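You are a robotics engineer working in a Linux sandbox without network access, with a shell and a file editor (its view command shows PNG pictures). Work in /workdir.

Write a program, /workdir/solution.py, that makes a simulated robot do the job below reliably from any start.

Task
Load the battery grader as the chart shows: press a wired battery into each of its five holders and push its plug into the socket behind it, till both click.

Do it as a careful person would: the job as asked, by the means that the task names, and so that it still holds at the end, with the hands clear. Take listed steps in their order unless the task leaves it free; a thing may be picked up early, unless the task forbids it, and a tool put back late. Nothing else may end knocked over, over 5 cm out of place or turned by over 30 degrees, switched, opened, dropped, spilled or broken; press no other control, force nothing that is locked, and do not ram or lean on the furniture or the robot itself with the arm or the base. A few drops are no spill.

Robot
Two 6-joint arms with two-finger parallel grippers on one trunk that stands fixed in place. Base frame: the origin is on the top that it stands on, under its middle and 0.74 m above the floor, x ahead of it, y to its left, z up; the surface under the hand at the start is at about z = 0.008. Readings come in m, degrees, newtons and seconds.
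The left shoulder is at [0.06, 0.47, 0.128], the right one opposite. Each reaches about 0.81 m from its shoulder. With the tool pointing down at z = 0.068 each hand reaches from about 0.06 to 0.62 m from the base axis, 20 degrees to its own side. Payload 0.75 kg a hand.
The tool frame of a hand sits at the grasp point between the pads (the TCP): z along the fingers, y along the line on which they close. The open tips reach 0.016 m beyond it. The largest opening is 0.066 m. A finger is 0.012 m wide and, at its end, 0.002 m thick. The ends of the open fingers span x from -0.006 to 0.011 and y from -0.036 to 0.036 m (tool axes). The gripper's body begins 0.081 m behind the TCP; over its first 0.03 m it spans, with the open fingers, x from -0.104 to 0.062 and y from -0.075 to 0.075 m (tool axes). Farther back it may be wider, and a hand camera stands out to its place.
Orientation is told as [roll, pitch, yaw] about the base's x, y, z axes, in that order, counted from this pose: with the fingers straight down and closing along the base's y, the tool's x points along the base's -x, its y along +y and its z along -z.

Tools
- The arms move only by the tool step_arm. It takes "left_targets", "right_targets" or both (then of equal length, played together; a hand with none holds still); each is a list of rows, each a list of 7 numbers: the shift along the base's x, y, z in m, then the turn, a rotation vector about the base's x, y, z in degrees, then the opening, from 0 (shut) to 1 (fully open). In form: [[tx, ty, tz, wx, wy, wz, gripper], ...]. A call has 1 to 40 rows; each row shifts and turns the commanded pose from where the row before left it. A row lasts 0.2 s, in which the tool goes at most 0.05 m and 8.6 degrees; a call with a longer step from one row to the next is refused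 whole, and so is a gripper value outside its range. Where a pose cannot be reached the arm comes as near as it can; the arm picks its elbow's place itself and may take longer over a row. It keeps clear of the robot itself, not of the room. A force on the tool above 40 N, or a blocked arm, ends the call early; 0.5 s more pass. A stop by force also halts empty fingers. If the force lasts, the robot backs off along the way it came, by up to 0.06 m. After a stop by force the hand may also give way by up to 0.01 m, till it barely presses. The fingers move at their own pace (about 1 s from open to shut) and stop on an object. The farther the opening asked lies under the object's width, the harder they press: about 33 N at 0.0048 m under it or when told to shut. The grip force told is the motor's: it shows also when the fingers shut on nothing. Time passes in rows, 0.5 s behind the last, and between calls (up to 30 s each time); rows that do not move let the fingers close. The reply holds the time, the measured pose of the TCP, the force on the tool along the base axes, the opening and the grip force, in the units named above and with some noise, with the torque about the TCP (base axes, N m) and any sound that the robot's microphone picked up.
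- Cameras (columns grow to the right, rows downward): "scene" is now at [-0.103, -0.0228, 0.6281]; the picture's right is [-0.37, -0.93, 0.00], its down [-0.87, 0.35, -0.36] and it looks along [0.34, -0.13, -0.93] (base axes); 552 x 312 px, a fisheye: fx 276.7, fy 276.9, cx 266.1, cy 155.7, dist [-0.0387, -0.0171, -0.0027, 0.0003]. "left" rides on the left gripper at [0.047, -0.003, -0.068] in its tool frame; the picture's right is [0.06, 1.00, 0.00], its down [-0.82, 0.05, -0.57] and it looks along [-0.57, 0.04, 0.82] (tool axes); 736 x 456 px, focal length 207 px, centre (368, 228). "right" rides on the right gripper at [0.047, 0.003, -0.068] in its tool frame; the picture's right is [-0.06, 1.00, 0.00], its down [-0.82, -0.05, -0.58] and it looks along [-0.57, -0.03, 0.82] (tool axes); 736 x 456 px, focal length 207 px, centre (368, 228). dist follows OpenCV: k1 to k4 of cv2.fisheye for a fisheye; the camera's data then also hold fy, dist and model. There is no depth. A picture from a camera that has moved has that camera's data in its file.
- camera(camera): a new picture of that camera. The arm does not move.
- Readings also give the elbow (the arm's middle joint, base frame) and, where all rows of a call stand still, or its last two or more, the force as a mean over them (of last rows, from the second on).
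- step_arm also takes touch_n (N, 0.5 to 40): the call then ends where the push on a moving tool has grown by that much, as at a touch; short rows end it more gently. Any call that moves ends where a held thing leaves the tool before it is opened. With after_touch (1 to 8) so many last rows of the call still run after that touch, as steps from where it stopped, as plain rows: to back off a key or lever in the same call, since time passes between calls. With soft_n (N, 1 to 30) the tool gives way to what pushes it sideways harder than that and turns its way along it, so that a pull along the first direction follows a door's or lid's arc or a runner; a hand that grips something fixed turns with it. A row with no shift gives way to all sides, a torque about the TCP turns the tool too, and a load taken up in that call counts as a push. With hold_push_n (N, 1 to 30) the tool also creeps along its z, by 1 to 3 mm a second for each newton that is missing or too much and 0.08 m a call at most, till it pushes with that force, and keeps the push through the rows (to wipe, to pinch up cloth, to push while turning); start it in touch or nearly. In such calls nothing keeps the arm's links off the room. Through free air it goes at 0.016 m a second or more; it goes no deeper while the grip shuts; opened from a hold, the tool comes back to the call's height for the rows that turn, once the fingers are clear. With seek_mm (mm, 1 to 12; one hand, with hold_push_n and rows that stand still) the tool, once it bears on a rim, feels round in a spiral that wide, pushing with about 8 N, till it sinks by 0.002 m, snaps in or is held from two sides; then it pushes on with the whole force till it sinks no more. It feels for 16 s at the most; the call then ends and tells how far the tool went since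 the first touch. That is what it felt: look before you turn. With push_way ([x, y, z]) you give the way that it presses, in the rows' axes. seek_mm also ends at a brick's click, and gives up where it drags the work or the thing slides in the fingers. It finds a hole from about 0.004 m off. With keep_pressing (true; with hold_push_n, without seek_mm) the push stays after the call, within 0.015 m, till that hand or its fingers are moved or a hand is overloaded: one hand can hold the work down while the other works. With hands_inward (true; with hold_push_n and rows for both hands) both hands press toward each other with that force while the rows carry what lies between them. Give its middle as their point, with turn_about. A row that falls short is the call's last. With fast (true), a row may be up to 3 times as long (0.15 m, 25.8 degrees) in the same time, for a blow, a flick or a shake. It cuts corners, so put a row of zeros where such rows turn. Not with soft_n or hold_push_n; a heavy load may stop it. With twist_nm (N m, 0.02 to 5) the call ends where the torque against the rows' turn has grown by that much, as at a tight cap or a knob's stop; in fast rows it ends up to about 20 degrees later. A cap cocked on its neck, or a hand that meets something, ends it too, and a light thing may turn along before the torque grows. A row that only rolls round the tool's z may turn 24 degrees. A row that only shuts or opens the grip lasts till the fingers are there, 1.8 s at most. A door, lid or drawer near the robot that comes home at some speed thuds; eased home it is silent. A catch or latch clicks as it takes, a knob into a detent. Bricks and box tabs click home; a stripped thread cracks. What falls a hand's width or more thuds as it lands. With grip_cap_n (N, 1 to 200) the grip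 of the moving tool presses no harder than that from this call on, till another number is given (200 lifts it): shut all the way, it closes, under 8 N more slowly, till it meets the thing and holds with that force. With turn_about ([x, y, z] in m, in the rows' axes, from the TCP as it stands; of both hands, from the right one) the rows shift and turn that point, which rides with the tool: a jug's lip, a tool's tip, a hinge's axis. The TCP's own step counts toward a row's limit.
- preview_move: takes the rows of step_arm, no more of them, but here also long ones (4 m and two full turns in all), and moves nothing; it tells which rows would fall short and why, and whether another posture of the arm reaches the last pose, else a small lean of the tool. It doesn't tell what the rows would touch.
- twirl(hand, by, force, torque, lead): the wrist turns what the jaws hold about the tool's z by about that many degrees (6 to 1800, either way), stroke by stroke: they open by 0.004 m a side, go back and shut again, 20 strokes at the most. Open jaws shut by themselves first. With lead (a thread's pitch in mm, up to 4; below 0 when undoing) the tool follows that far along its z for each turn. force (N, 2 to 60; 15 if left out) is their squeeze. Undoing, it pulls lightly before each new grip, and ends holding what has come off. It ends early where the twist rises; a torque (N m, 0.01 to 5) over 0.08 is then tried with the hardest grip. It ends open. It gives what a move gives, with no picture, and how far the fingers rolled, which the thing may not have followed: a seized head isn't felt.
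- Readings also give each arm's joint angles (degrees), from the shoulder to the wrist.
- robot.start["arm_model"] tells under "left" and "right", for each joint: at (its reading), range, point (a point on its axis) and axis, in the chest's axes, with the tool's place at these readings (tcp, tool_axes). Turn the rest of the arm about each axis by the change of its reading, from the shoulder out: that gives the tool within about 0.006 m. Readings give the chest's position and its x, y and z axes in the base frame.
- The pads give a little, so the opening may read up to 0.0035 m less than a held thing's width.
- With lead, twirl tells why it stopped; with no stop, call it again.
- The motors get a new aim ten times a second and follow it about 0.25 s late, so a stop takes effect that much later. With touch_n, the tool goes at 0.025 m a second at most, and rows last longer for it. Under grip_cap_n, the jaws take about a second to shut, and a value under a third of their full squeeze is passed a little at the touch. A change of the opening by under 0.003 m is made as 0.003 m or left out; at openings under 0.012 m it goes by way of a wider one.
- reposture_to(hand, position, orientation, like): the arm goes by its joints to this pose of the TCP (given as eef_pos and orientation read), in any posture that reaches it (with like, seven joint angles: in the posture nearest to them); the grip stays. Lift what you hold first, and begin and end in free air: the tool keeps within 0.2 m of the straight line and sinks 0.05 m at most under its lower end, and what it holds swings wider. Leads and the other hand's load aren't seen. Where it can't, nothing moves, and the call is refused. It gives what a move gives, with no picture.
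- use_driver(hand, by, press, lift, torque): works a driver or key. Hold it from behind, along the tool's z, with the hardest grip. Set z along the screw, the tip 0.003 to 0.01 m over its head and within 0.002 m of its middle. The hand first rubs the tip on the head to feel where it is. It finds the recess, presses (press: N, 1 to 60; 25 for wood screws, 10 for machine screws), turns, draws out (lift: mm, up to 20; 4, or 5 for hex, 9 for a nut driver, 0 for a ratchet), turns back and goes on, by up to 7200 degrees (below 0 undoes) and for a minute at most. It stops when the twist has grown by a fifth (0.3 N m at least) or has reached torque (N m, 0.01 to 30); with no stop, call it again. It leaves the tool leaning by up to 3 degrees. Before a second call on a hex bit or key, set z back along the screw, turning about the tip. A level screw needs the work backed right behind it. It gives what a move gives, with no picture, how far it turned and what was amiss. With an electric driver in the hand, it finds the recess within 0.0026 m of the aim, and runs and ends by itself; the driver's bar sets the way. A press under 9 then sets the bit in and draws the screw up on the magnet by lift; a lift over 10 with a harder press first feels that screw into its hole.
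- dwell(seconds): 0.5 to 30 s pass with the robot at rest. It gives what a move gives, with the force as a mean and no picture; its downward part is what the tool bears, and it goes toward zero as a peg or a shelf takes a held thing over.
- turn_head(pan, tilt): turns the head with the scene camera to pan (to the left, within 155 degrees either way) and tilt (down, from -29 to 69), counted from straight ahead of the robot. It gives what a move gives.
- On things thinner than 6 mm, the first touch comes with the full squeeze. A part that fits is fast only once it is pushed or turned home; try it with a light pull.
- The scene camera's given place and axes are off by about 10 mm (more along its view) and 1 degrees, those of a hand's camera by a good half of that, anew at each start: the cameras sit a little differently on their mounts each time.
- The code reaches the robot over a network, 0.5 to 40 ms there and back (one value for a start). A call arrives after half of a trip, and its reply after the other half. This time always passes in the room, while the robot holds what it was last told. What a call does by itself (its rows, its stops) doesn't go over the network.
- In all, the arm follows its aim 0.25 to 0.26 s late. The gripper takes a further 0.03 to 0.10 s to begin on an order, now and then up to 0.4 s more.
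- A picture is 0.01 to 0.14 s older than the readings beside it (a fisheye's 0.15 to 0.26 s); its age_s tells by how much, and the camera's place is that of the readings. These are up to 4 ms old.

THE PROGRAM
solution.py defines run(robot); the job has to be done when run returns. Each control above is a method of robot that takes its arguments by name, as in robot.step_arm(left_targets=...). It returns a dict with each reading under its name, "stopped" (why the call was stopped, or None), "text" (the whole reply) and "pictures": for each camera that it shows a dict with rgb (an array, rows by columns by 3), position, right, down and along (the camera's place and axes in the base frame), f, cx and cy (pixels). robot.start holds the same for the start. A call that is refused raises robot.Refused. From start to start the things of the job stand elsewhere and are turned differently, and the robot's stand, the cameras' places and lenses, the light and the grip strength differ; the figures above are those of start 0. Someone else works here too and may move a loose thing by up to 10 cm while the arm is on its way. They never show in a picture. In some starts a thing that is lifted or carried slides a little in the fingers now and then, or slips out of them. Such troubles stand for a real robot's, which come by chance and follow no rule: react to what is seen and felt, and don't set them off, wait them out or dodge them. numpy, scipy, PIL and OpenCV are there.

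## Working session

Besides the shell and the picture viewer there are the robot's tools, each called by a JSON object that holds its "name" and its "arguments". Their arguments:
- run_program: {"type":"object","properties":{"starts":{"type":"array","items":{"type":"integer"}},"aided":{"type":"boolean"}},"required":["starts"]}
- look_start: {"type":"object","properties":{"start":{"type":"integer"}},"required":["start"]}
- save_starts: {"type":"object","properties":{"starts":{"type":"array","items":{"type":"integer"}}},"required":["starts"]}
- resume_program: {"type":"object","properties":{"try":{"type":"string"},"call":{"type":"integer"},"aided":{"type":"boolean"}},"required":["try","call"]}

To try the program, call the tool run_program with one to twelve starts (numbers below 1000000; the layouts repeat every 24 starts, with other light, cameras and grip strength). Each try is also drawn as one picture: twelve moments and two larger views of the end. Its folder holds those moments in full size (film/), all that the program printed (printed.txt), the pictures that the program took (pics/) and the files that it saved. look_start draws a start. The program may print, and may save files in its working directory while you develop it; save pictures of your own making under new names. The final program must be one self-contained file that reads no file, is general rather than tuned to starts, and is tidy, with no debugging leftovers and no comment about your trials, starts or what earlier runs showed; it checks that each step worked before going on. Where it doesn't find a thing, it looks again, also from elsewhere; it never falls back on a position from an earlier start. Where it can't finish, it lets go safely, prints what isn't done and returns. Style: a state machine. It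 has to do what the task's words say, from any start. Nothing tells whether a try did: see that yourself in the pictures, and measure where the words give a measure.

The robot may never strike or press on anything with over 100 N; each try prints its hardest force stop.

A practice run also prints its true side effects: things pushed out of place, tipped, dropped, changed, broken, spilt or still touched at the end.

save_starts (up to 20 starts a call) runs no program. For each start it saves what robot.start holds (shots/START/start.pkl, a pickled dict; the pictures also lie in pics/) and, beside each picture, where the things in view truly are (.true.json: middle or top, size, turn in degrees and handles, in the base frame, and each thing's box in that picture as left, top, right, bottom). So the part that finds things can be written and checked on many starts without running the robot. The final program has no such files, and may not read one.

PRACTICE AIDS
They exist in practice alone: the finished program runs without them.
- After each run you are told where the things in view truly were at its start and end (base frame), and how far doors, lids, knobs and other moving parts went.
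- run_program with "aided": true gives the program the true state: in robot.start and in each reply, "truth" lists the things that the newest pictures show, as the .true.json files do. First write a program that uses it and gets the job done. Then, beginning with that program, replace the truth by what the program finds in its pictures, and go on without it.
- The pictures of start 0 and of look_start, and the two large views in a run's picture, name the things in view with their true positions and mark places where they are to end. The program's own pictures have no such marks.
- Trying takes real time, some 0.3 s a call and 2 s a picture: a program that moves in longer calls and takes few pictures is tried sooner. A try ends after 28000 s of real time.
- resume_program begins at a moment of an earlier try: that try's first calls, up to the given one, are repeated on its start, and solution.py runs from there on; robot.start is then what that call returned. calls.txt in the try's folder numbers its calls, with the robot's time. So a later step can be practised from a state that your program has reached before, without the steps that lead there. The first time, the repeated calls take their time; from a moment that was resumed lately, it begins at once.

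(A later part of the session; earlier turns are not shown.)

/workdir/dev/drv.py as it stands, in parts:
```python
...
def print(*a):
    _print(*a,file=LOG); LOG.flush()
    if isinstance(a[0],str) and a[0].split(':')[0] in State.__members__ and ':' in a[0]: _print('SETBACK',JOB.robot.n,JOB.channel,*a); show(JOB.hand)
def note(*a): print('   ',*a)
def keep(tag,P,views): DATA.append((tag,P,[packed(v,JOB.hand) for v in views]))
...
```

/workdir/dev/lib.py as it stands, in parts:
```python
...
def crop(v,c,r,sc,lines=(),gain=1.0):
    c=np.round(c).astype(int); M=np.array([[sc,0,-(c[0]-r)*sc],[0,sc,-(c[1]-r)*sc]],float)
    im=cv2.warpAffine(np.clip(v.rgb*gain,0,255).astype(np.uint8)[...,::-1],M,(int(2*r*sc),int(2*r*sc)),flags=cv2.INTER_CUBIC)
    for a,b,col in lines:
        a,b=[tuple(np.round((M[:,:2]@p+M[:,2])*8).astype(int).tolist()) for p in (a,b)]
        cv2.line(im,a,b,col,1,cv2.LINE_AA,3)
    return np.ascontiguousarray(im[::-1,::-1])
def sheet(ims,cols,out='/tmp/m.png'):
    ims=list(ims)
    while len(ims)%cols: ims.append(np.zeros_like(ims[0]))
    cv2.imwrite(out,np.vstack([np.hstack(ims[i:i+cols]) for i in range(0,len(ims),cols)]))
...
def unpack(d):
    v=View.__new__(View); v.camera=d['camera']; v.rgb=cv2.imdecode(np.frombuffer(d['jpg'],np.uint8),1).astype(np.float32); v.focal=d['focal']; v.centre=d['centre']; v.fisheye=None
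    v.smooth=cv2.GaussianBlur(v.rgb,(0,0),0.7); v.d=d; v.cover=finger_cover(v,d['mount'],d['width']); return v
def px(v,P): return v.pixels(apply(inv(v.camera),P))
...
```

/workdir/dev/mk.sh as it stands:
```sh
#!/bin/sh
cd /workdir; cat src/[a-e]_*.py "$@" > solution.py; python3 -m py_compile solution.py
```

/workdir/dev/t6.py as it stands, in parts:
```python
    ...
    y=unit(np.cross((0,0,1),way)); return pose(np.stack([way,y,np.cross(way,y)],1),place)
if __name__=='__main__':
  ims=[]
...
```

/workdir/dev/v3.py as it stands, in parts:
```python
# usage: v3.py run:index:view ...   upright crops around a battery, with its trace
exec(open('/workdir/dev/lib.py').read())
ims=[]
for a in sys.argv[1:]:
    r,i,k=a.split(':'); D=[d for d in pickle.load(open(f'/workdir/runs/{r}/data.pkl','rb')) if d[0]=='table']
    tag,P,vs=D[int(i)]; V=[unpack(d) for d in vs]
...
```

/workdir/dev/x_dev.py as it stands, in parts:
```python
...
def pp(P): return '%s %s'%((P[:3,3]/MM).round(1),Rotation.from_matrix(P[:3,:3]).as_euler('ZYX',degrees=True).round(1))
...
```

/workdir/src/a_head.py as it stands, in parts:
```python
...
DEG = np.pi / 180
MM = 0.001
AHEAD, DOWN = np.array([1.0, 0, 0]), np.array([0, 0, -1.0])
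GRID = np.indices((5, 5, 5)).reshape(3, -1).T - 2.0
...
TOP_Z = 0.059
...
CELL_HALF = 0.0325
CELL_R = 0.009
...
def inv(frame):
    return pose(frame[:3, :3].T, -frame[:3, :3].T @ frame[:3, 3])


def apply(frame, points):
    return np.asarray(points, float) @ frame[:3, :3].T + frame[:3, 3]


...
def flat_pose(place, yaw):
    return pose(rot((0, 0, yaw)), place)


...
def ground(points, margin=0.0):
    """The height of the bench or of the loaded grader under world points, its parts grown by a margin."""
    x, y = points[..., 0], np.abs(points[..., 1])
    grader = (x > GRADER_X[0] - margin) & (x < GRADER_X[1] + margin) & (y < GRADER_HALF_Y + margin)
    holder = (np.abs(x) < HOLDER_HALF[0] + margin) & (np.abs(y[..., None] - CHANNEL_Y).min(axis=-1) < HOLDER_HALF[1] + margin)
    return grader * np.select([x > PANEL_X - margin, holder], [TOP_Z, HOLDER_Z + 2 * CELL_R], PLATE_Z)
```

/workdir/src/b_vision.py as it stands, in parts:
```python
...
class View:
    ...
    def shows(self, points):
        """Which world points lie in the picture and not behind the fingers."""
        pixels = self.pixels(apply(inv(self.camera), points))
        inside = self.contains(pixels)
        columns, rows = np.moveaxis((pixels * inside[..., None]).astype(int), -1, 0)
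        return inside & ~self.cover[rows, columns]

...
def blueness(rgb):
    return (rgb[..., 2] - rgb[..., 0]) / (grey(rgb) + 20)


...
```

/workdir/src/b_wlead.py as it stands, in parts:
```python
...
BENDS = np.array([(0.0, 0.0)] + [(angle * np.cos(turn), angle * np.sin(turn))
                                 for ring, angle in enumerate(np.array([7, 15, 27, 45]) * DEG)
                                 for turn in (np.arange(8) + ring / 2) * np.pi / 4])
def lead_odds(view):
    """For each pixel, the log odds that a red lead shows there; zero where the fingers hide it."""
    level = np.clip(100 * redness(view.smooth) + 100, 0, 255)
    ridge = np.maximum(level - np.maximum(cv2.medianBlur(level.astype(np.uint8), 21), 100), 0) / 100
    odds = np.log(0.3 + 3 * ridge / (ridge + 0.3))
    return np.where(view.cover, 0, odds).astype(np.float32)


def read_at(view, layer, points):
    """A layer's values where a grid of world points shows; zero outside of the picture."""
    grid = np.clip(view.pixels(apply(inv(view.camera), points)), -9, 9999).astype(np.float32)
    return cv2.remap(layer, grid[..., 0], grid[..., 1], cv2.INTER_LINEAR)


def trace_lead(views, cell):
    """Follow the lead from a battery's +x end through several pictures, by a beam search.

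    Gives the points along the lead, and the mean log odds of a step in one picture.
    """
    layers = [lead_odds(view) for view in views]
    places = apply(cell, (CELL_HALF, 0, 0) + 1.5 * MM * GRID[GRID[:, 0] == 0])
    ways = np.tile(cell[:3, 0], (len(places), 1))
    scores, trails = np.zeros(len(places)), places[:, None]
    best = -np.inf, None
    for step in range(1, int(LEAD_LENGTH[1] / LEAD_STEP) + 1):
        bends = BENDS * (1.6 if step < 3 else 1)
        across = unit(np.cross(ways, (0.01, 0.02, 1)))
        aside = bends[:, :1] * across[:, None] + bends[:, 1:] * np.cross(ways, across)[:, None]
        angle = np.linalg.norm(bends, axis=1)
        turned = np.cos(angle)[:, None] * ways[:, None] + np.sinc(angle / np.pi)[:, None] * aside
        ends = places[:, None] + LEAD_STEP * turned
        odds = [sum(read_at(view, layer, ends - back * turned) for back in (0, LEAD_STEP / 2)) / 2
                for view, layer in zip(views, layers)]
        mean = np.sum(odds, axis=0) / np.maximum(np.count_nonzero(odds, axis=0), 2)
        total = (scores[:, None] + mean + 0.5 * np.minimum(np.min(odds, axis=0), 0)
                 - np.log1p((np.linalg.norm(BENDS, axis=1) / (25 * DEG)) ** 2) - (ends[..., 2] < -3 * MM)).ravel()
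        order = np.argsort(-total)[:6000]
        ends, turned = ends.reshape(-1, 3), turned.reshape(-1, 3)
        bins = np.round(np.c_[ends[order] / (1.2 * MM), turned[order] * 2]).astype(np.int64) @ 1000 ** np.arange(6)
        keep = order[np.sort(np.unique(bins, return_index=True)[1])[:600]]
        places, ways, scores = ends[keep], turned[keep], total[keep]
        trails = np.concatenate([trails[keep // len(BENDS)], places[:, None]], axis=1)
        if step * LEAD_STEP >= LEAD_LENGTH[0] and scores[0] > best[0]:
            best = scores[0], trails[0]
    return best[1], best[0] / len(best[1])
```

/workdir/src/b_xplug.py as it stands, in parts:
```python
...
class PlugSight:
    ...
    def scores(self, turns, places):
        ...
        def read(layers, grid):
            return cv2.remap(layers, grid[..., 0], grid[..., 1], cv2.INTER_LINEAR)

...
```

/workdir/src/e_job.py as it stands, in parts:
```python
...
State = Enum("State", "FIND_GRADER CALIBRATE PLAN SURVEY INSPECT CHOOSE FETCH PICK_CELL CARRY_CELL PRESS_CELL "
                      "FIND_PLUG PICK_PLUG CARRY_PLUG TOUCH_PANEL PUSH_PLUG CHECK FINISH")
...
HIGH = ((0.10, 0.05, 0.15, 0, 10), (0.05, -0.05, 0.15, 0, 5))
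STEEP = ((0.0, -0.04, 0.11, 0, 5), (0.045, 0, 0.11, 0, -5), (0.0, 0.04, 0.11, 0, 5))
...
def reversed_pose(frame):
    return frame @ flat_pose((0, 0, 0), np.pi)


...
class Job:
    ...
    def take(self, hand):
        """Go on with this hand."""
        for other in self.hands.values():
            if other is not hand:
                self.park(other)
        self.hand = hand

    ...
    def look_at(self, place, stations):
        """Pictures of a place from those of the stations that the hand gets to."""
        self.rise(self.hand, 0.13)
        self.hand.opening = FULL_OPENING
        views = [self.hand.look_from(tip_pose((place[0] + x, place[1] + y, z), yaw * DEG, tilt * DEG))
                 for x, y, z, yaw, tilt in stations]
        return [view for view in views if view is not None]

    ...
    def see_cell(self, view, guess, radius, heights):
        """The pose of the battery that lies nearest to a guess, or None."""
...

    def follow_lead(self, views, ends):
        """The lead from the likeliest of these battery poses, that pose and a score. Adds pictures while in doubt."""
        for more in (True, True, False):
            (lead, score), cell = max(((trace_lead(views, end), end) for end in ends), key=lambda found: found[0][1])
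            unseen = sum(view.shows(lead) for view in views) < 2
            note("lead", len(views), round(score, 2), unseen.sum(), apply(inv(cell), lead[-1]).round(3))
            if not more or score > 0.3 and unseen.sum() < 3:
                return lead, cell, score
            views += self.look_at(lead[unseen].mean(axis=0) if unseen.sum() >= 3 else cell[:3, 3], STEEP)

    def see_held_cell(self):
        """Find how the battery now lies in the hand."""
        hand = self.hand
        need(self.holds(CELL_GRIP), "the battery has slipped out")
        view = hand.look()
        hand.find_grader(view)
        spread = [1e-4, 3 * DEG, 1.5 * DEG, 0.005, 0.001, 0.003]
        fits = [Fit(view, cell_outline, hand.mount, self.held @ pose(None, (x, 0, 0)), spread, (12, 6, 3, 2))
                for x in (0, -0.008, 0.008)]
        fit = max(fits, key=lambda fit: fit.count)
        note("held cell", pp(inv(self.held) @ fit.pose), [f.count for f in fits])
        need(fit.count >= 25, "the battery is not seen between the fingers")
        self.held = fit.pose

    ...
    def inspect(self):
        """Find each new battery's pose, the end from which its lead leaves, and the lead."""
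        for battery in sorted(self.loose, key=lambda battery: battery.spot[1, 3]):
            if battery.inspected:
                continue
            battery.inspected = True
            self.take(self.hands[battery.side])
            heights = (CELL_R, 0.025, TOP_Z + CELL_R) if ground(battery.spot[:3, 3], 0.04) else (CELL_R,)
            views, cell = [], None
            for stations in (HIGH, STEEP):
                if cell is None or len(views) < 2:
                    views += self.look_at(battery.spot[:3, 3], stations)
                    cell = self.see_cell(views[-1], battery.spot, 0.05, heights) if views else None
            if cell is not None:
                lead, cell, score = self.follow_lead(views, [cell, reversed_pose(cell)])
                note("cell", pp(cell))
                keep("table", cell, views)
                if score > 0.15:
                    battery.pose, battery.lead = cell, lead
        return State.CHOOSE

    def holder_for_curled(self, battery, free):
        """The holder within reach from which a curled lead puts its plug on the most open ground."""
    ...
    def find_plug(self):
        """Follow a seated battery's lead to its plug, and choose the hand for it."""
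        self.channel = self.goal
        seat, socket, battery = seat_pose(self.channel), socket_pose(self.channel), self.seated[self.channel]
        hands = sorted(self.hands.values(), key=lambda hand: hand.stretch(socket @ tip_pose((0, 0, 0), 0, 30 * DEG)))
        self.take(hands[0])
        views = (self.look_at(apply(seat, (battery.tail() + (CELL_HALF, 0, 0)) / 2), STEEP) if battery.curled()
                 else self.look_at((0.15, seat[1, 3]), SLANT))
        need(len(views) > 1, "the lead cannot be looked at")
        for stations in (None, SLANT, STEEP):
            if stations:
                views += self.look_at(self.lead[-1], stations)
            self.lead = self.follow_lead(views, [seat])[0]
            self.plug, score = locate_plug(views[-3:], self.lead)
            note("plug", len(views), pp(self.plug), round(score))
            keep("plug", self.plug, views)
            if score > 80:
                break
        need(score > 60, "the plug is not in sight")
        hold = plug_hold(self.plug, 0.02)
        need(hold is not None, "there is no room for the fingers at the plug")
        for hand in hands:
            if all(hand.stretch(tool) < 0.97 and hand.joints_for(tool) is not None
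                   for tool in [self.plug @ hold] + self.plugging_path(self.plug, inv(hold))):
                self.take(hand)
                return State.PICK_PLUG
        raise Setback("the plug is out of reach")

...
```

View /tmp/m.png

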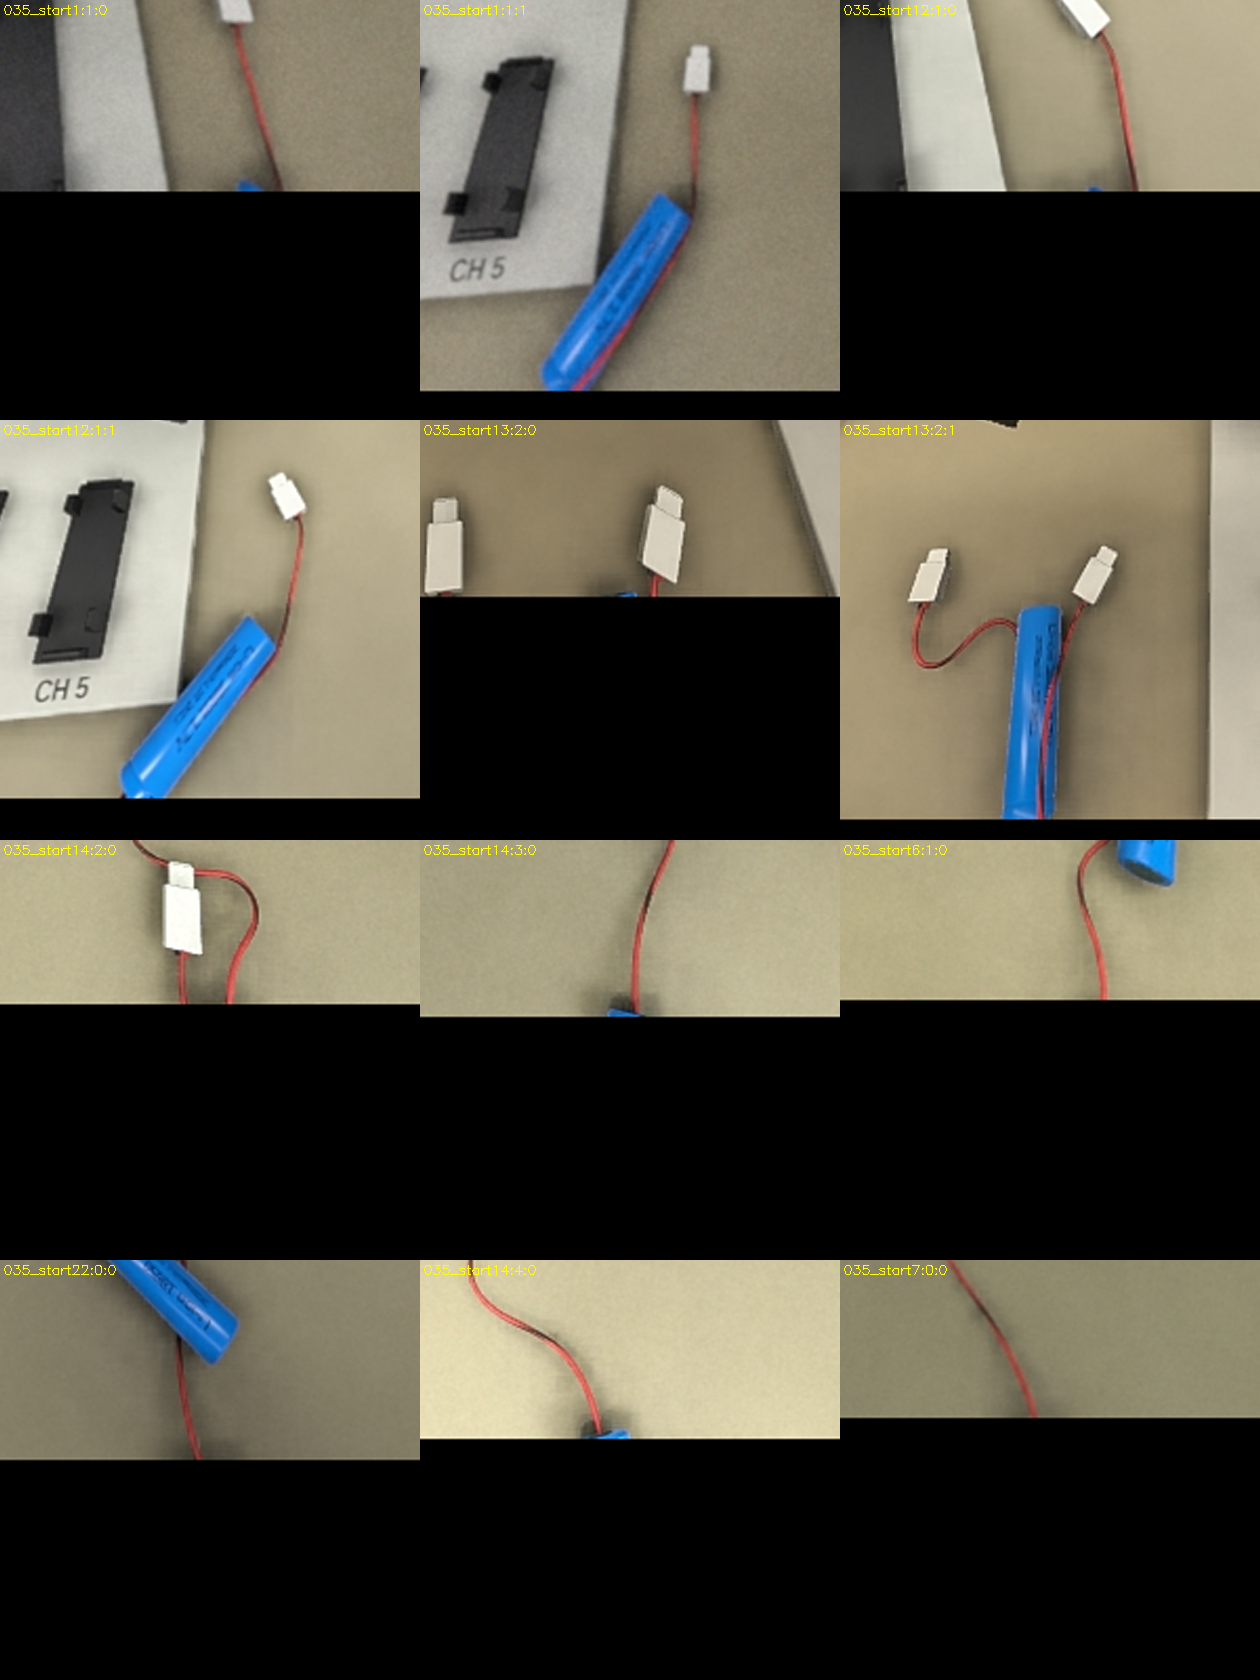

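```bash
cd /workdir && cat > dev/t7.py <<'EOF'
# root stub scores of both ends, all batteries of run 035
exec(open('/workdir/dev/lib.py').read())
def rev(P): return P@flat_pose((0,0,0),np.pi)
def load():
    for r in sorted(glob.glob('/workdir/runs/035_*')):
        D=[d for d in pickle.load(open(r+'/data.pkl','rb')) if d[0]=='table']
        for i,(tag,P,vs) in enumerate(D): yield r.split('start')[1],i,P,[unpack(d) for d in vs]
if __name__=='__main__':
  ims=[]
  for s,i,P,V in load():
    if (s,i) in [('1',1),('12',1),('13',2),('14',2),('14',3),('7',0),('9',0)]:
        for v in V[1:5]:
            im=crop(v,px(v,P[:3,3]),75,2.4); cv2.putText(im,f'{s}:{i} {len(V)}',(3,14),0,0.45,(0,255,255)); ims.append(im)
  sheet(ims[:20],4)
EOF
python3 dev/t7.py
```

```text
(no output)
```

View /tmp/m.png

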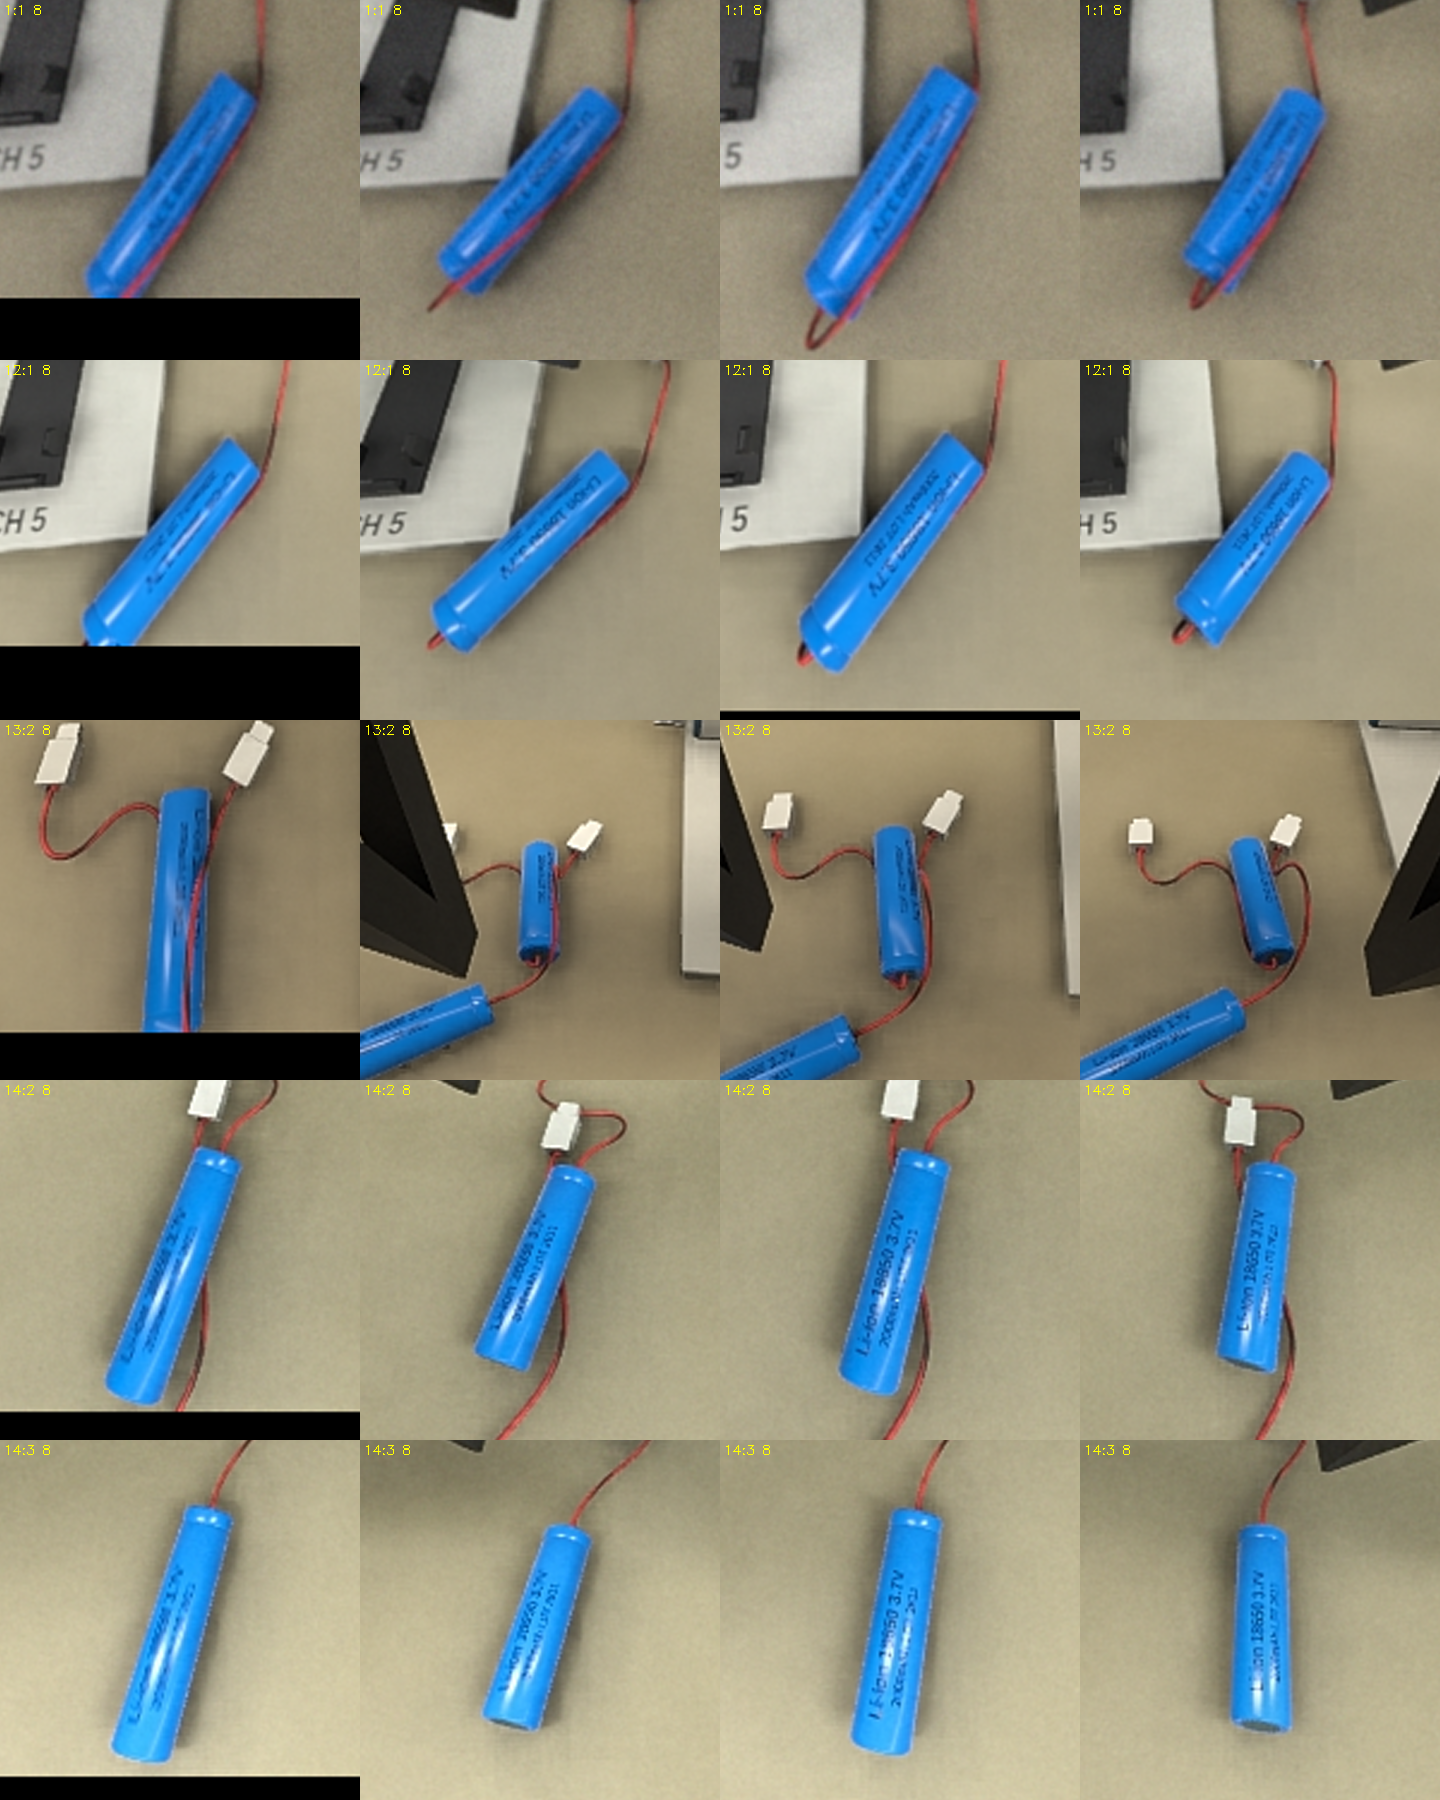

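```bash
cd /workdir && cat > dev/t8.py <<'EOF'
__name__='x'
exec(open('/workdir/dev/t7.py').read())
def odds2(view):
    o=lead_odds(view); blue=cv2.dilate((blueness(view.smooth)>0.4).astype(np.uint8),np.ones((3,3),np.uint8))>0
    return np.where(blue,np.maximum(o,0),o)
def stub(V,L,cell):
    off=1.0*MM*GRID[GRID[:,0]==0]
    best=[]
    pts=apply(cell,off[:,None]+np.array([(CELL_HALF+d*MM,0,0) for d in (1.5,2.5,3.5,4.5,5.5)]))
    o=np.array([read_at(v,l,pts) for v,l in zip(V,L)])
    m=o.sum(0)/np.maximum(np.count_nonzero(o,axis=0),1)
    return m.mean(1).max()
for s,i,P,V in load():
    L=[odds2(v) for v in V]
    print(s,i,len(V),'%.2f %.2f'%(stub(V,L,P),stub(V,L,rev(P))),'| first2 %.2f %.2f'%(stub(V[:2],L,P),stub(V[:2],L,rev(P))))
EOF
python3 dev/t8.py | column -c 160
```

```text
bash: column: command not found
Exception ignored on flushing sys.stdout:
BrokenPipeError: [Errno 32] Broken pipe
```

```bash
cd /workdir && python3 dev/t8.py | paste - - -
```

```text
1 0 5 0.59 0.00 | first2 0.59 0.00	1 1 8 0.66 -0.43 | first2 0.00 -0.40	1 2 2 0.70 -0.36 | first2 0.70 -0.36
1 3 2 0.66 -0.74 | first2 0.66 -0.74	1 4 2 0.66 -0.46 | first2 0.66 -0.46	12 0 5 0.69 0.00 | first2 0.69 0.00
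12 1 8 -0.66 0.73 | first2 -0.68 0.01	12 2 5 0.69 -0.39 | first2 0.69 0.00	12 3 5 0.70 -0.80 | first2 0.67 0.00
12 4 5 0.78 0.00 | first2 0.62 0.00	13 0 5 0.60 0.00 | first2 0.60 0.00	13 1 2 0.68 0.00 | first2 0.68 0.00
13 2 8 0.70 -0.86 | first2 0.00 -0.96	13 3 5 0.75 -0.69 | first2 0.77 -0.22	13 4 2 0.61 0.00 | first2 0.61 0.00
14 0 5 0.74 -0.82 | first2 0.74 -0.82	14 1 2 0.64 0.00 | first2 0.64 0.00	14 2 8 -0.90 0.58 | first2 -0.12 0.69
14 3 8 0.60 -0.95 | first2 0.70 -0.37	14 4 2 0.77 -0.35 | first2 0.77 -0.35	16 0 2 0.64 0.00 | first2 0.64 0.00
16 1 2 0.68 0.00 | first2 0.68 0.00	16 2 5 0.59 -0.55 | first2 0.31 -0.65	16 3 5 0.67 -0.79 | first2 0.71 -0.18
16 4 5 0.64 -0.52 | first2 0.57 0.00	2 0 2 0.60 0.00 | first2 0.60 0.00	2 1 5 0.66 -0.80 | first2 0.31 -0.94
2 2 2 0.72 0.00 | first2 0.72 0.00	2 3 5 0.71 -0.39 | first2 0.74 0.00	2 4 2 0.66 0.00 | first2 0.66 0.00
21 0 2 0.69 0.00 | first2 0.69 0.00	21 1 2 0.63 0.00 | first2 0.63 0.00	21 2 2 0.41 -0.72 | first2 0.41 -0.72
21 3 2 0.64 -0.84 | first2 0.64 -0.84	21 4 2 0.66 -0.10 | first2 0.66 -0.10	22 0 8 0.76 0.00 | first2 0.81 0.00
22 1 5 0.66 -0.78 | first2 0.54 0.00	22 2 2 0.67 -0.02 | first2 0.67 -0.02	22 3 5 0.48 0.00 | first2 0.48 0.00
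22 4 2 0.73 0.00 | first2 0.73 0.00	3 0 5 0.70 0.00 | first2 0.70 0.00	3 1 2 0.71 0.00 | first2 0.71 0.00
3 2 5 0.62 -0.86 | first2 0.52 -0.04	3 3 2 0.67 -0.74 | first2 0.67 -0.74	3 4 5 0.62 -0.90 | first2 0.70 -0.63
6 0 2 0.75 0.00 | first2 0.75 0.00	6 1 8 0.71 -0.98 | first2 0.75 0.00	6 2 5 0.52 -0.02 | first2 0.52 -0.02
6 3 2 0.60 0.00 | first2 0.60 0.00	6 4 2 0.66 -0.57 | first2 0.66 -0.57	7 0 2 0.57 0.00 | first2 0.57 0.00
7 1 8 0.68 -0.46 | first2 0.00 -0.46	7 2 5 0.66 -0.77 | first2 0.60 0.00	7 3 2 0.74 0.00 | first2 0.74 0.00
7 4 5 0.65 -0.89 | first2 0.64 0.00	9 0 2 0.69 -0.74 | first2 0.69 -0.74	9 1 2 0.60 0.00 | first2 0.60 0.00
9 2 5 0.80 -0.68 | first2 0.45 -0.69	9 3 5 0.76 0.00 | first2 0.75 0.00	9 4 5 0.75 0.00 | first2 0.74 0.00
```

```bash
cd /workdir && python3 - <<'EOF'
import re
p='src/b_wlead.py'; s=open(p).read()
s=s.replace('''    """For each pixel, the log odds that a red lead shows there; zero where the fingers hide it."""''','''    """For each pixel, the log odds that a red lead shows there; zero where a finger or a battery may hide it."""''')
s=s.replace('''    return np.where(view.cover, 0, odds).astype(np.float32)
''','''    blue = ndimage.maximum_filter(blueness(view.smooth), 3) > 0.4
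    return np.where(view.cover | blue & (odds < 0), 0, odds).astype(np.float32)
''')
s=s.replace('''def trace_lead(views, cell):''','''def root_odds(views, cell):
    """The mean log odds that a lead leaves a battery's +x end."""
    stubs = apply(cell, MM * GRID[GRID[:, 0] == 0][:, None] + np.outer(CELL_HALF + MM * np.arange(1.5, 6), AHEAD))
    odds = [read_at(view, lead_odds(view), stubs) for view in views]
    return np.max(np.mean(np.sum(odds, axis=0) / np.maximum(np.count_nonzero(odds, axis=0), 1), axis=1))


def trace_lead(views, cell):''')
s=s.replace("(1.6 if step < 3 else 1)","(1.6 if step < 5 else 1)")
s=s.replace('''        total = (scores[:, None] + mean + 0.5 * np.minimum(np.min(odds, axis=0), 0)
                 - np.log1p((np.linalg.norm(BENDS, axis=1) / (25 * DEG)) ** 2) - (ends[..., 2] < -3 * MM)).ravel()
''','''        local = apply(inv(cell), ends)
        inside = (np.abs(local[..., 0]) < CELL_HALF) & (np.linalg.norm(local[..., 1:], axis=2) < CELL_R - 1.5 * MM)
        total = (scores[:, None] + mean + 0.5 * np.minimum(np.min(odds, axis=0), 0) - (inside | (ends[..., 2] < -3 * MM))
                 - np.log1p((np.linalg.norm(BENDS, axis=1) / (25 * DEG)) ** 2)).ravel()
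''')
open(p,'w').write(s)
EOF
cat > dev/t9.py <<'EOF'
__name__='x'
exec(open('/workdir/dev/t7.py').read())
ims=[]; out=[]
want=[tuple(a.split(':')) for a in sys.argv[1:]]
for s,i,P,V in load():
    if want and (s,str(i)) not in want: continue
    P=max((P,rev(P)),key=lambda c:root_odds(V,c)); t=time.time()
    L,sc=trace_lead(V,P); out.append((s,i,P,L,sc))
    print(s,i,len(V),'%.2f'%sc,apply(inv(P),L[-1]),'zmax %.3f'%L[:,2].max(),sum(sum(v.shows(L) for v in V)<2),'%.1fs'%(time.time()-t))
    if want:
      for v in sorted(V,key=lambda v:-v.shows(L).sum())[:2]:
        p=px(v,L); c=(p.min(0)+p.max(0))/2
        im=crop(v,c,120,1.6,[(a,a+0.3,(0,255,0)) for a in p]); cv2.putText(im,f'{s}:{i}',(3,14),0,0.45,(0,255,255)); ims.append(im)
if want: sheet(ims,4)
else: pickle.dump(out,open('/tmp/traces.pkl','wb'))
EOF
python3 dev/t9.py 1:1 12:1 13:2 13:3 14:2 14:3 6:1 22:0 7:1 14:4
```

```text
1 1 8 0.43 [-0.074 -0.022 -0.008] zmax 0.017 0 0.6s
12 1 8 0.29 [-0.079 -0.022 -0.007] zmax 0.013 0 0.6s
13 2 8 -0.21 [ 0.064 -0.114 -0.006] zmax 0.010 0 0.6s
13 3 5 0.53 [ 0.103  0.069 -0.011] zmax 0.044 0 0.4s
14 2 8 0.10 [ 0.017 -0.001  0.035] zmax 0.045 0 0.6s
14 3 8 0.35 [ 0.173 -0.001 -0.012] zmax 0.009 0 0.6s
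14 4 2 0.50 [ 0.12  -0.022 -0.011] zmax 0.008 1 0.2s
22 0 8 0.36 [ 0.164 -0.001 -0.006] zmax 0.009 0 0.6s
6 1 8 0.24 [ 0.178 -0.011 -0.004] zmax 0.009 0 0.6s
7 1 8 0.40 [-0.07   0.039 -0.004] zmax 0.007 0 0.6s
```

View /tmp/m.png

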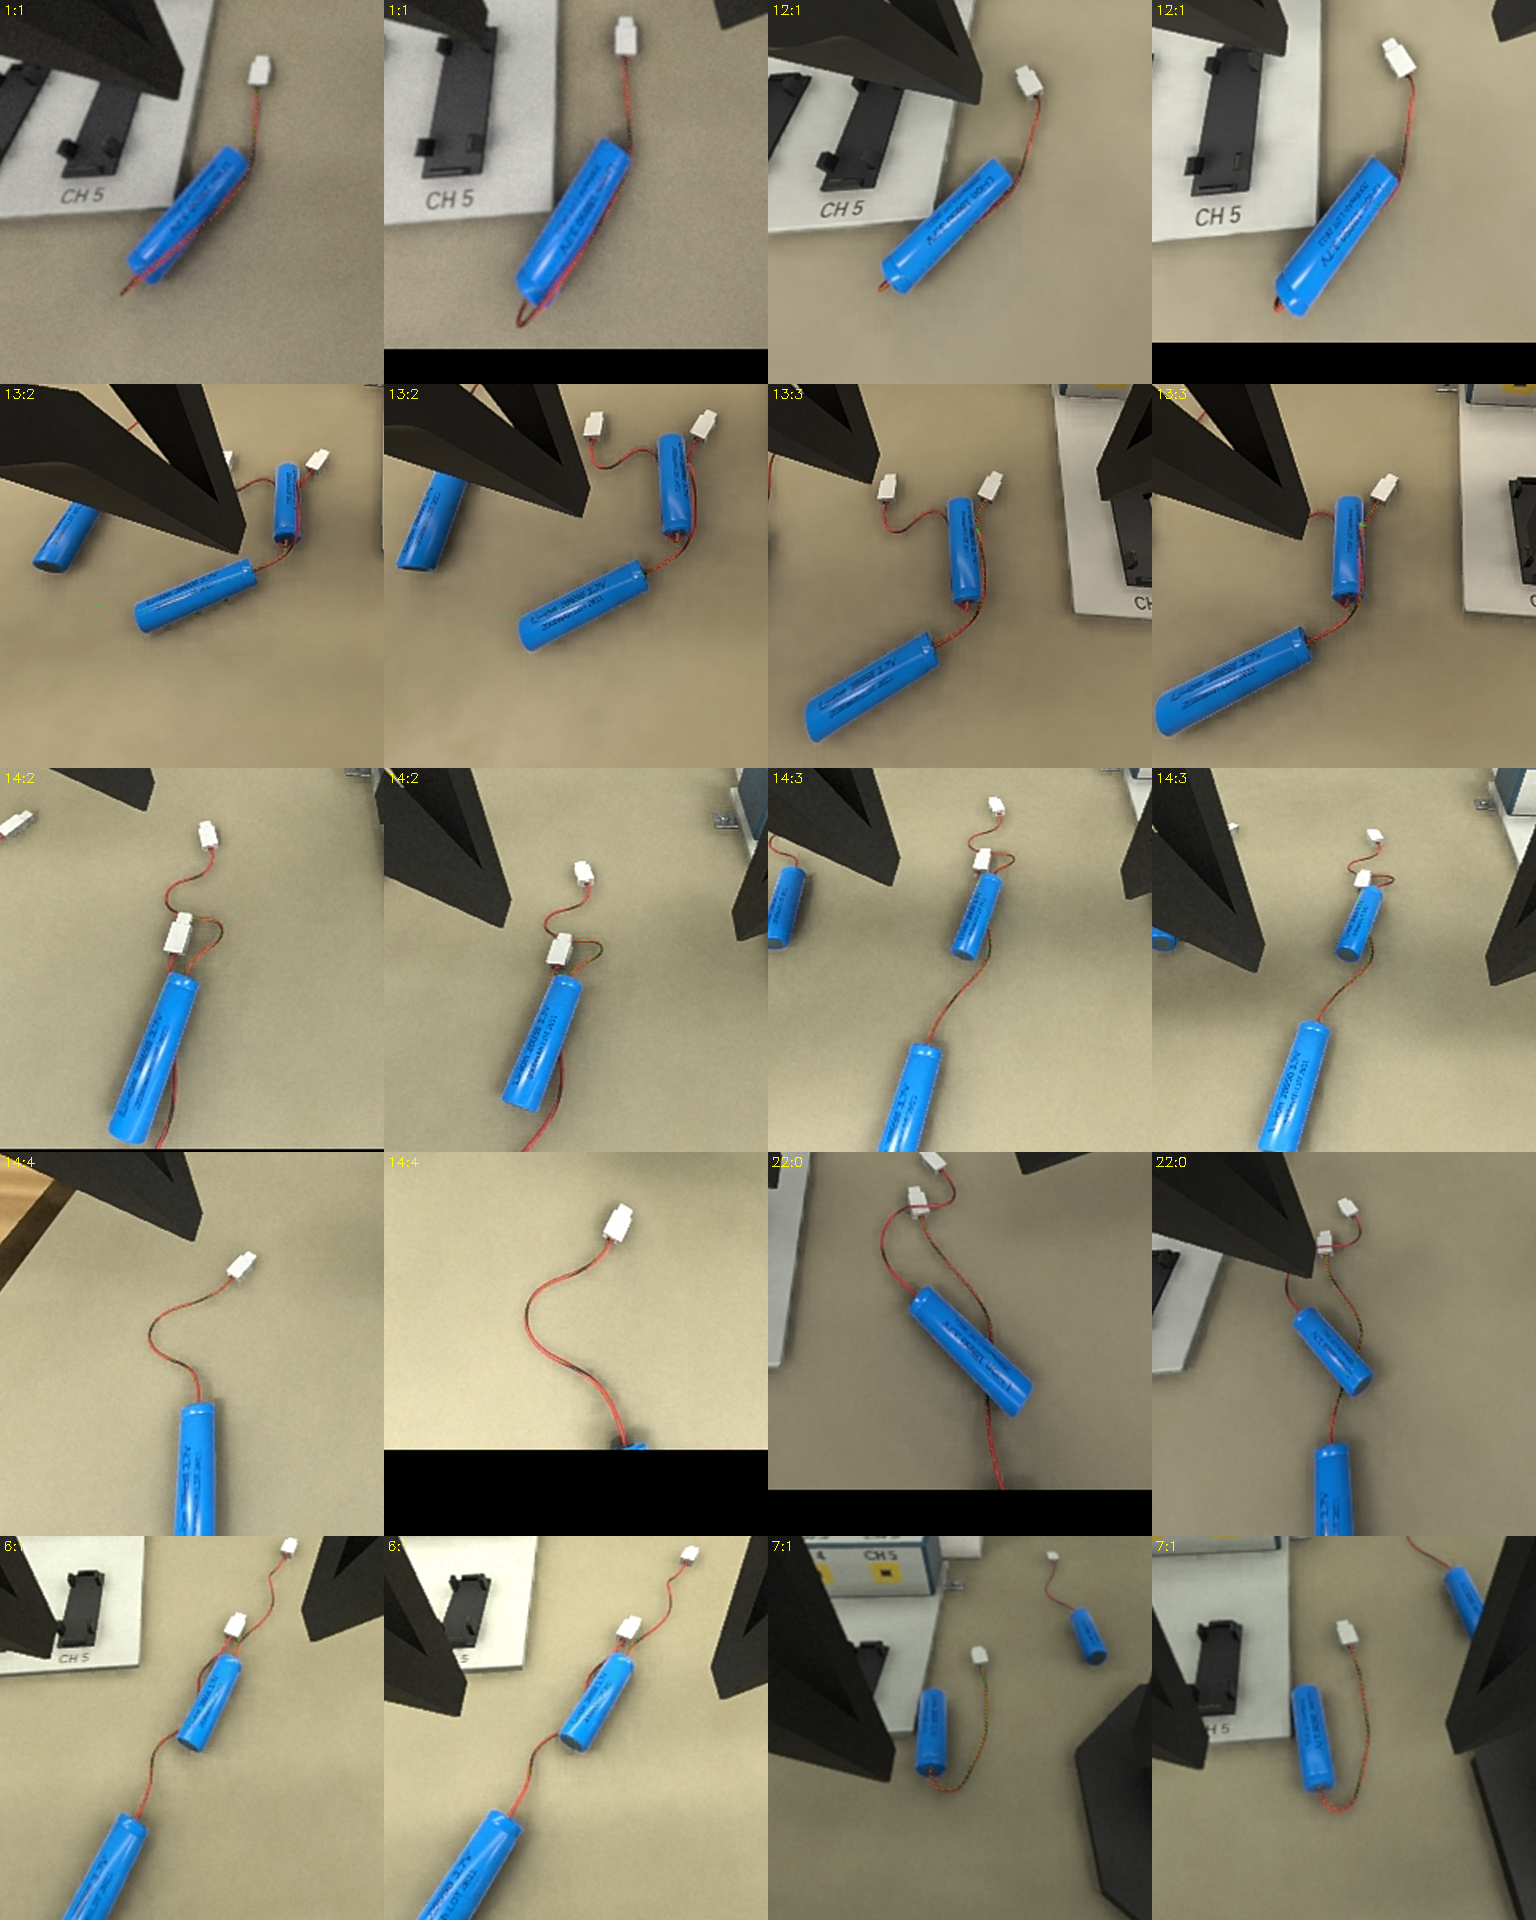

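```bash
cd /workdir && python3 - <<'EOF'
p='src/b_wlead.py'; s=open(p).read()
s=s.replace('''        mean = np.sum(odds, axis=0) / np.maximum(np.count_nonzero(odds, axis=0), 2)
''','''        seen = np.count_nonzero(odds, axis=0)
        mean = np.sum(odds, axis=0) / np.maximum(seen, 2) - 0.25 * (seen == 0)
''')
open(p,'w').write(s)
p='src/e_job.py'; s=open(p).read()
a=s.index('    def follow_lead('); b=s.index('    def see_held_cell(')
s=s[:a]+'''    def follow_lead(self, views, cell):
        """A battery's lead and the score of the trace. Adds pictures while in doubt."""
        for more in (True, True, False):
            lead, score = trace_lead(views, cell)
            unseen = sum(view.shows(lead) for view in views) < 2
            note("lead", len(views), round(score, 2), unseen.sum(), apply(inv(cell), lead[-1]).round(3))
            if not more or score > 0.2 and unseen.sum() < 3:
                return lead, score
            views += self.look_at(lead[unseen].mean(axis=0) if unseen.sum() >= 3 else lead[len(lead) // 2], STEEP)

'''+s[b:]
a=s.index('            battery.inspected = True\n'); b=s.index('        return State.CHOOSE')
s=s[:a]+'''            self.take(self.hands[battery.side])
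            heights = (CELL_R, 0.025, TOP_Z + CELL_R) if ground(battery.spot[:3, 3], 0.04) else (CELL_R,)
            views = self.look_at(battery.spot[:3, 3], HIGH + STEEP)
            cells = (self.see_cell(view, battery.spot, 0.05, heights) for view in views[::-1])
            cell = next((cell for cell in cells if cell is not None), None)
            if cell is None:
                continue
            ends = cell, reversed_pose(cell)
            odds = [root_odds(views, end) for end in ends]
            note("cell", pp(cell), np.round(odds, 2))
            if max(odds) > max(min(odds), 0) + 0.15:
                battery.pose = ends[np.argmax(odds)]
                battery.lead, score = self.follow_lead(views, battery.pose)
                battery.inspected = score > 0.15
                keep("table", battery.pose, views)
'''+s[b:]
s=s.replace("self.follow_lead(views, [seat])[0]","self.follow_lead(views, seat)[0]")
open(p,'w').write(s)
EOF
python3 dev/t9.py | paste - - ; dev/mk.sh dev/x_dev.py dev/drv.py
```

```text
1 0 5 0.55 [ 0.166 -0.001 -0.006] zmax 0.012 0 0.4s	1 1 8 0.43 [-0.074 -0.022 -0.008] zmax 0.017 0 0.6s
1 2 2 0.51 [ 0.168 -0.001 -0.009] zmax 0.007 0 0.2s	1 3 2 0.50 [ 0.17 -0.   -0.01] zmax 0.008 1 0.2s
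1 4 2 0.51 [ 0.17  -0.001 -0.009] zmax 0.012 1 0.2s	12 0 5 0.60 [ 0.168 -0.003 -0.003] zmax 0.008 1 0.4s
12 1 8 0.26 [-0.08  -0.022 -0.01 ] zmax 0.013 0 0.6s	12 2 5 0.57 [ 0.169 -0.002 -0.004] zmax 0.009 0 0.4s
12 3 5 0.55 [ 0.169 -0.002 -0.004] zmax 0.009 0 0.4s	12 4 5 0.62 [ 0.17  -0.003 -0.002] zmax 0.009 0 0.4s
13 0 5 0.60 [ 0.171 -0.002 -0.007] zmax 0.011 2 0.4s	13 1 2 0.52 [ 0.17  -0.    -0.003] zmax 0.007 2 0.2s
13 2 8 -0.18 [ 0.072 -0.068 -0.011] zmax 0.023 0 0.6s	13 3 5 0.53 [ 0.103  0.069 -0.011] zmax 0.044 0 0.4s
13 4 2 0.57 [ 0.17  -0.003 -0.003] zmax 0.009 1 0.2s	14 0 5 0.60 [ 0.17  -0.    -0.015] zmax 0.008 0 0.4s
14 1 2 0.57 [ 0.17  -0.001 -0.003] zmax 0.009 0 0.2s	14 2 8 0.10 [ 0.017 -0.001  0.035] zmax 0.045 0 0.6s
14 3 8 0.32 [ 0.173 -0.001 -0.012] zmax 0.009 0 0.6s	14 4 2 0.50 [ 0.12  -0.022 -0.011] zmax 0.008 1 0.2s
16 0 2 0.49 [ 0.168 -0.002 -0.001] zmax 0.008 1 0.2s	16 1 2 0.45 [ 0.171 -0.001 -0.006] zmax 0.008 0 0.2s
16 2 5 0.56 [-0.062 -0.095 -0.005] zmax 0.008 0 0.4s	16 3 5 0.57 [ 0.17  -0.001 -0.001] zmax 0.007 0 0.4s
16 4 5 0.54 [ 0.166 -0.003  0.001] zmax 0.009 0 0.4s	2 0 2 0.49 [ 0.171 -0.002 -0.005] zmax 0.006 2 0.2s
2 1 5 0.54 [-0.041 -0.115 -0.01 ] zmax 0.009 0 0.4s	2 2 2 0.57 [ 0.172 -0.002 -0.005] zmax 0.007 2 0.2s
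2 3 5 0.59 [ 0.169 -0.    -0.004] zmax 0.008 0 0.4s	2 4 2 0.58 [ 0.17  -0.003 -0.004] zmax 0.007 2 0.2s
21 0 2 0.47 [ 0.171 -0.001 -0.004] zmax 0.008 0 0.2s	21 1 2 0.51 [ 0.17  -0.002 -0.003] zmax 0.009 1 0.2s
21 2 2 0.47 [ 0.171 -0.001 -0.012] zmax 0.012 3 0.2s	21 3 2 0.46 [ 0.172 -0.    -0.014] zmax 0.012 0 0.2s
21 4 2 0.48 [ 0.169 -0.001 -0.008] zmax 0.009 0 0.2s	22 0 8 0.34 [ 0.165 -0.001 -0.008] zmax 0.006 0 0.6s
22 1 5 0.48 [ 0.085 -0.09  -0.011] zmax 0.010 0 0.4s	22 2 2 0.55 [ 0.171  0.    -0.011] zmax 0.008 1 0.2s
22 3 5 0.56 [ 0.17  -0.001 -0.005] zmax 0.009 2 0.4s	22 4 2 0.57 [ 0.167 -0.003 -0.001] zmax 0.008 1 0.2s
3 0 5 0.59 [ 0.167 -0.002 -0.004] zmax 0.009 1 0.4s	3 1 2 0.55 [ 0.17  -0.001 -0.004] zmax 0.007 1 0.2s
3 2 5 0.56 [ 0.171 -0.    -0.012] zmax 0.010 0 0.4s	3 3 2 0.56 [ 0.17  -0.001 -0.008] zmax 0.008 2 0.2s
3 4 5 0.59 [ 0.17  -0.001 -0.005] zmax 0.006 0 0.4s	6 0 2 0.55 [ 0.171 -0.002 -0.008] zmax 0.010 1 0.2s
6 1 8 0.29 [ 0.172 -0.001 -0.007] zmax 0.009 0 0.6s	6 2 5 0.61 [ 0.168 -0.001 -0.011] zmax 0.009 2 0.4s
6 3 2 0.53 [ 0.171 -0.001 -0.005] zmax 0.007 2 0.2s	6 4 2 0.57 [ 0.173 -0.002 -0.007] zmax 0.007 2 0.2s
7 0 2 0.48 [ 0.17  -0.002 -0.006] zmax 0.010 2 0.2s	7 1 8 0.40 [-0.07   0.039 -0.004] zmax 0.007 0 0.6s
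7 2 5 0.59 [ 0.172 -0.003 -0.005] zmax 0.009 0 0.4s	7 3 2 0.59 [ 0.17   0.    -0.007] zmax 0.006 1 0.2s
7 4 5 0.56 [ 0.17  -0.003 -0.002] zmax 0.008 0 0.4s	9 0 2 0.50 [ 0.17  -0.001 -0.013] zmax 0.009 1 0.2s
9 1 2 0.41 [ 0.17  -0.001 -0.003] zmax 0.008 1 0.2s	9 2 5 0.60 [ 0.033 -0.136 -0.005] zmax 0.009 0 0.4s
9 3 5 0.51 [ 0.16  -0.002 -0.008] zmax 0.005 0 0.4s	9 4 5 0.61 [ 0.168 -0.028 -0.008] zmax 0.009 0 0.4s
```

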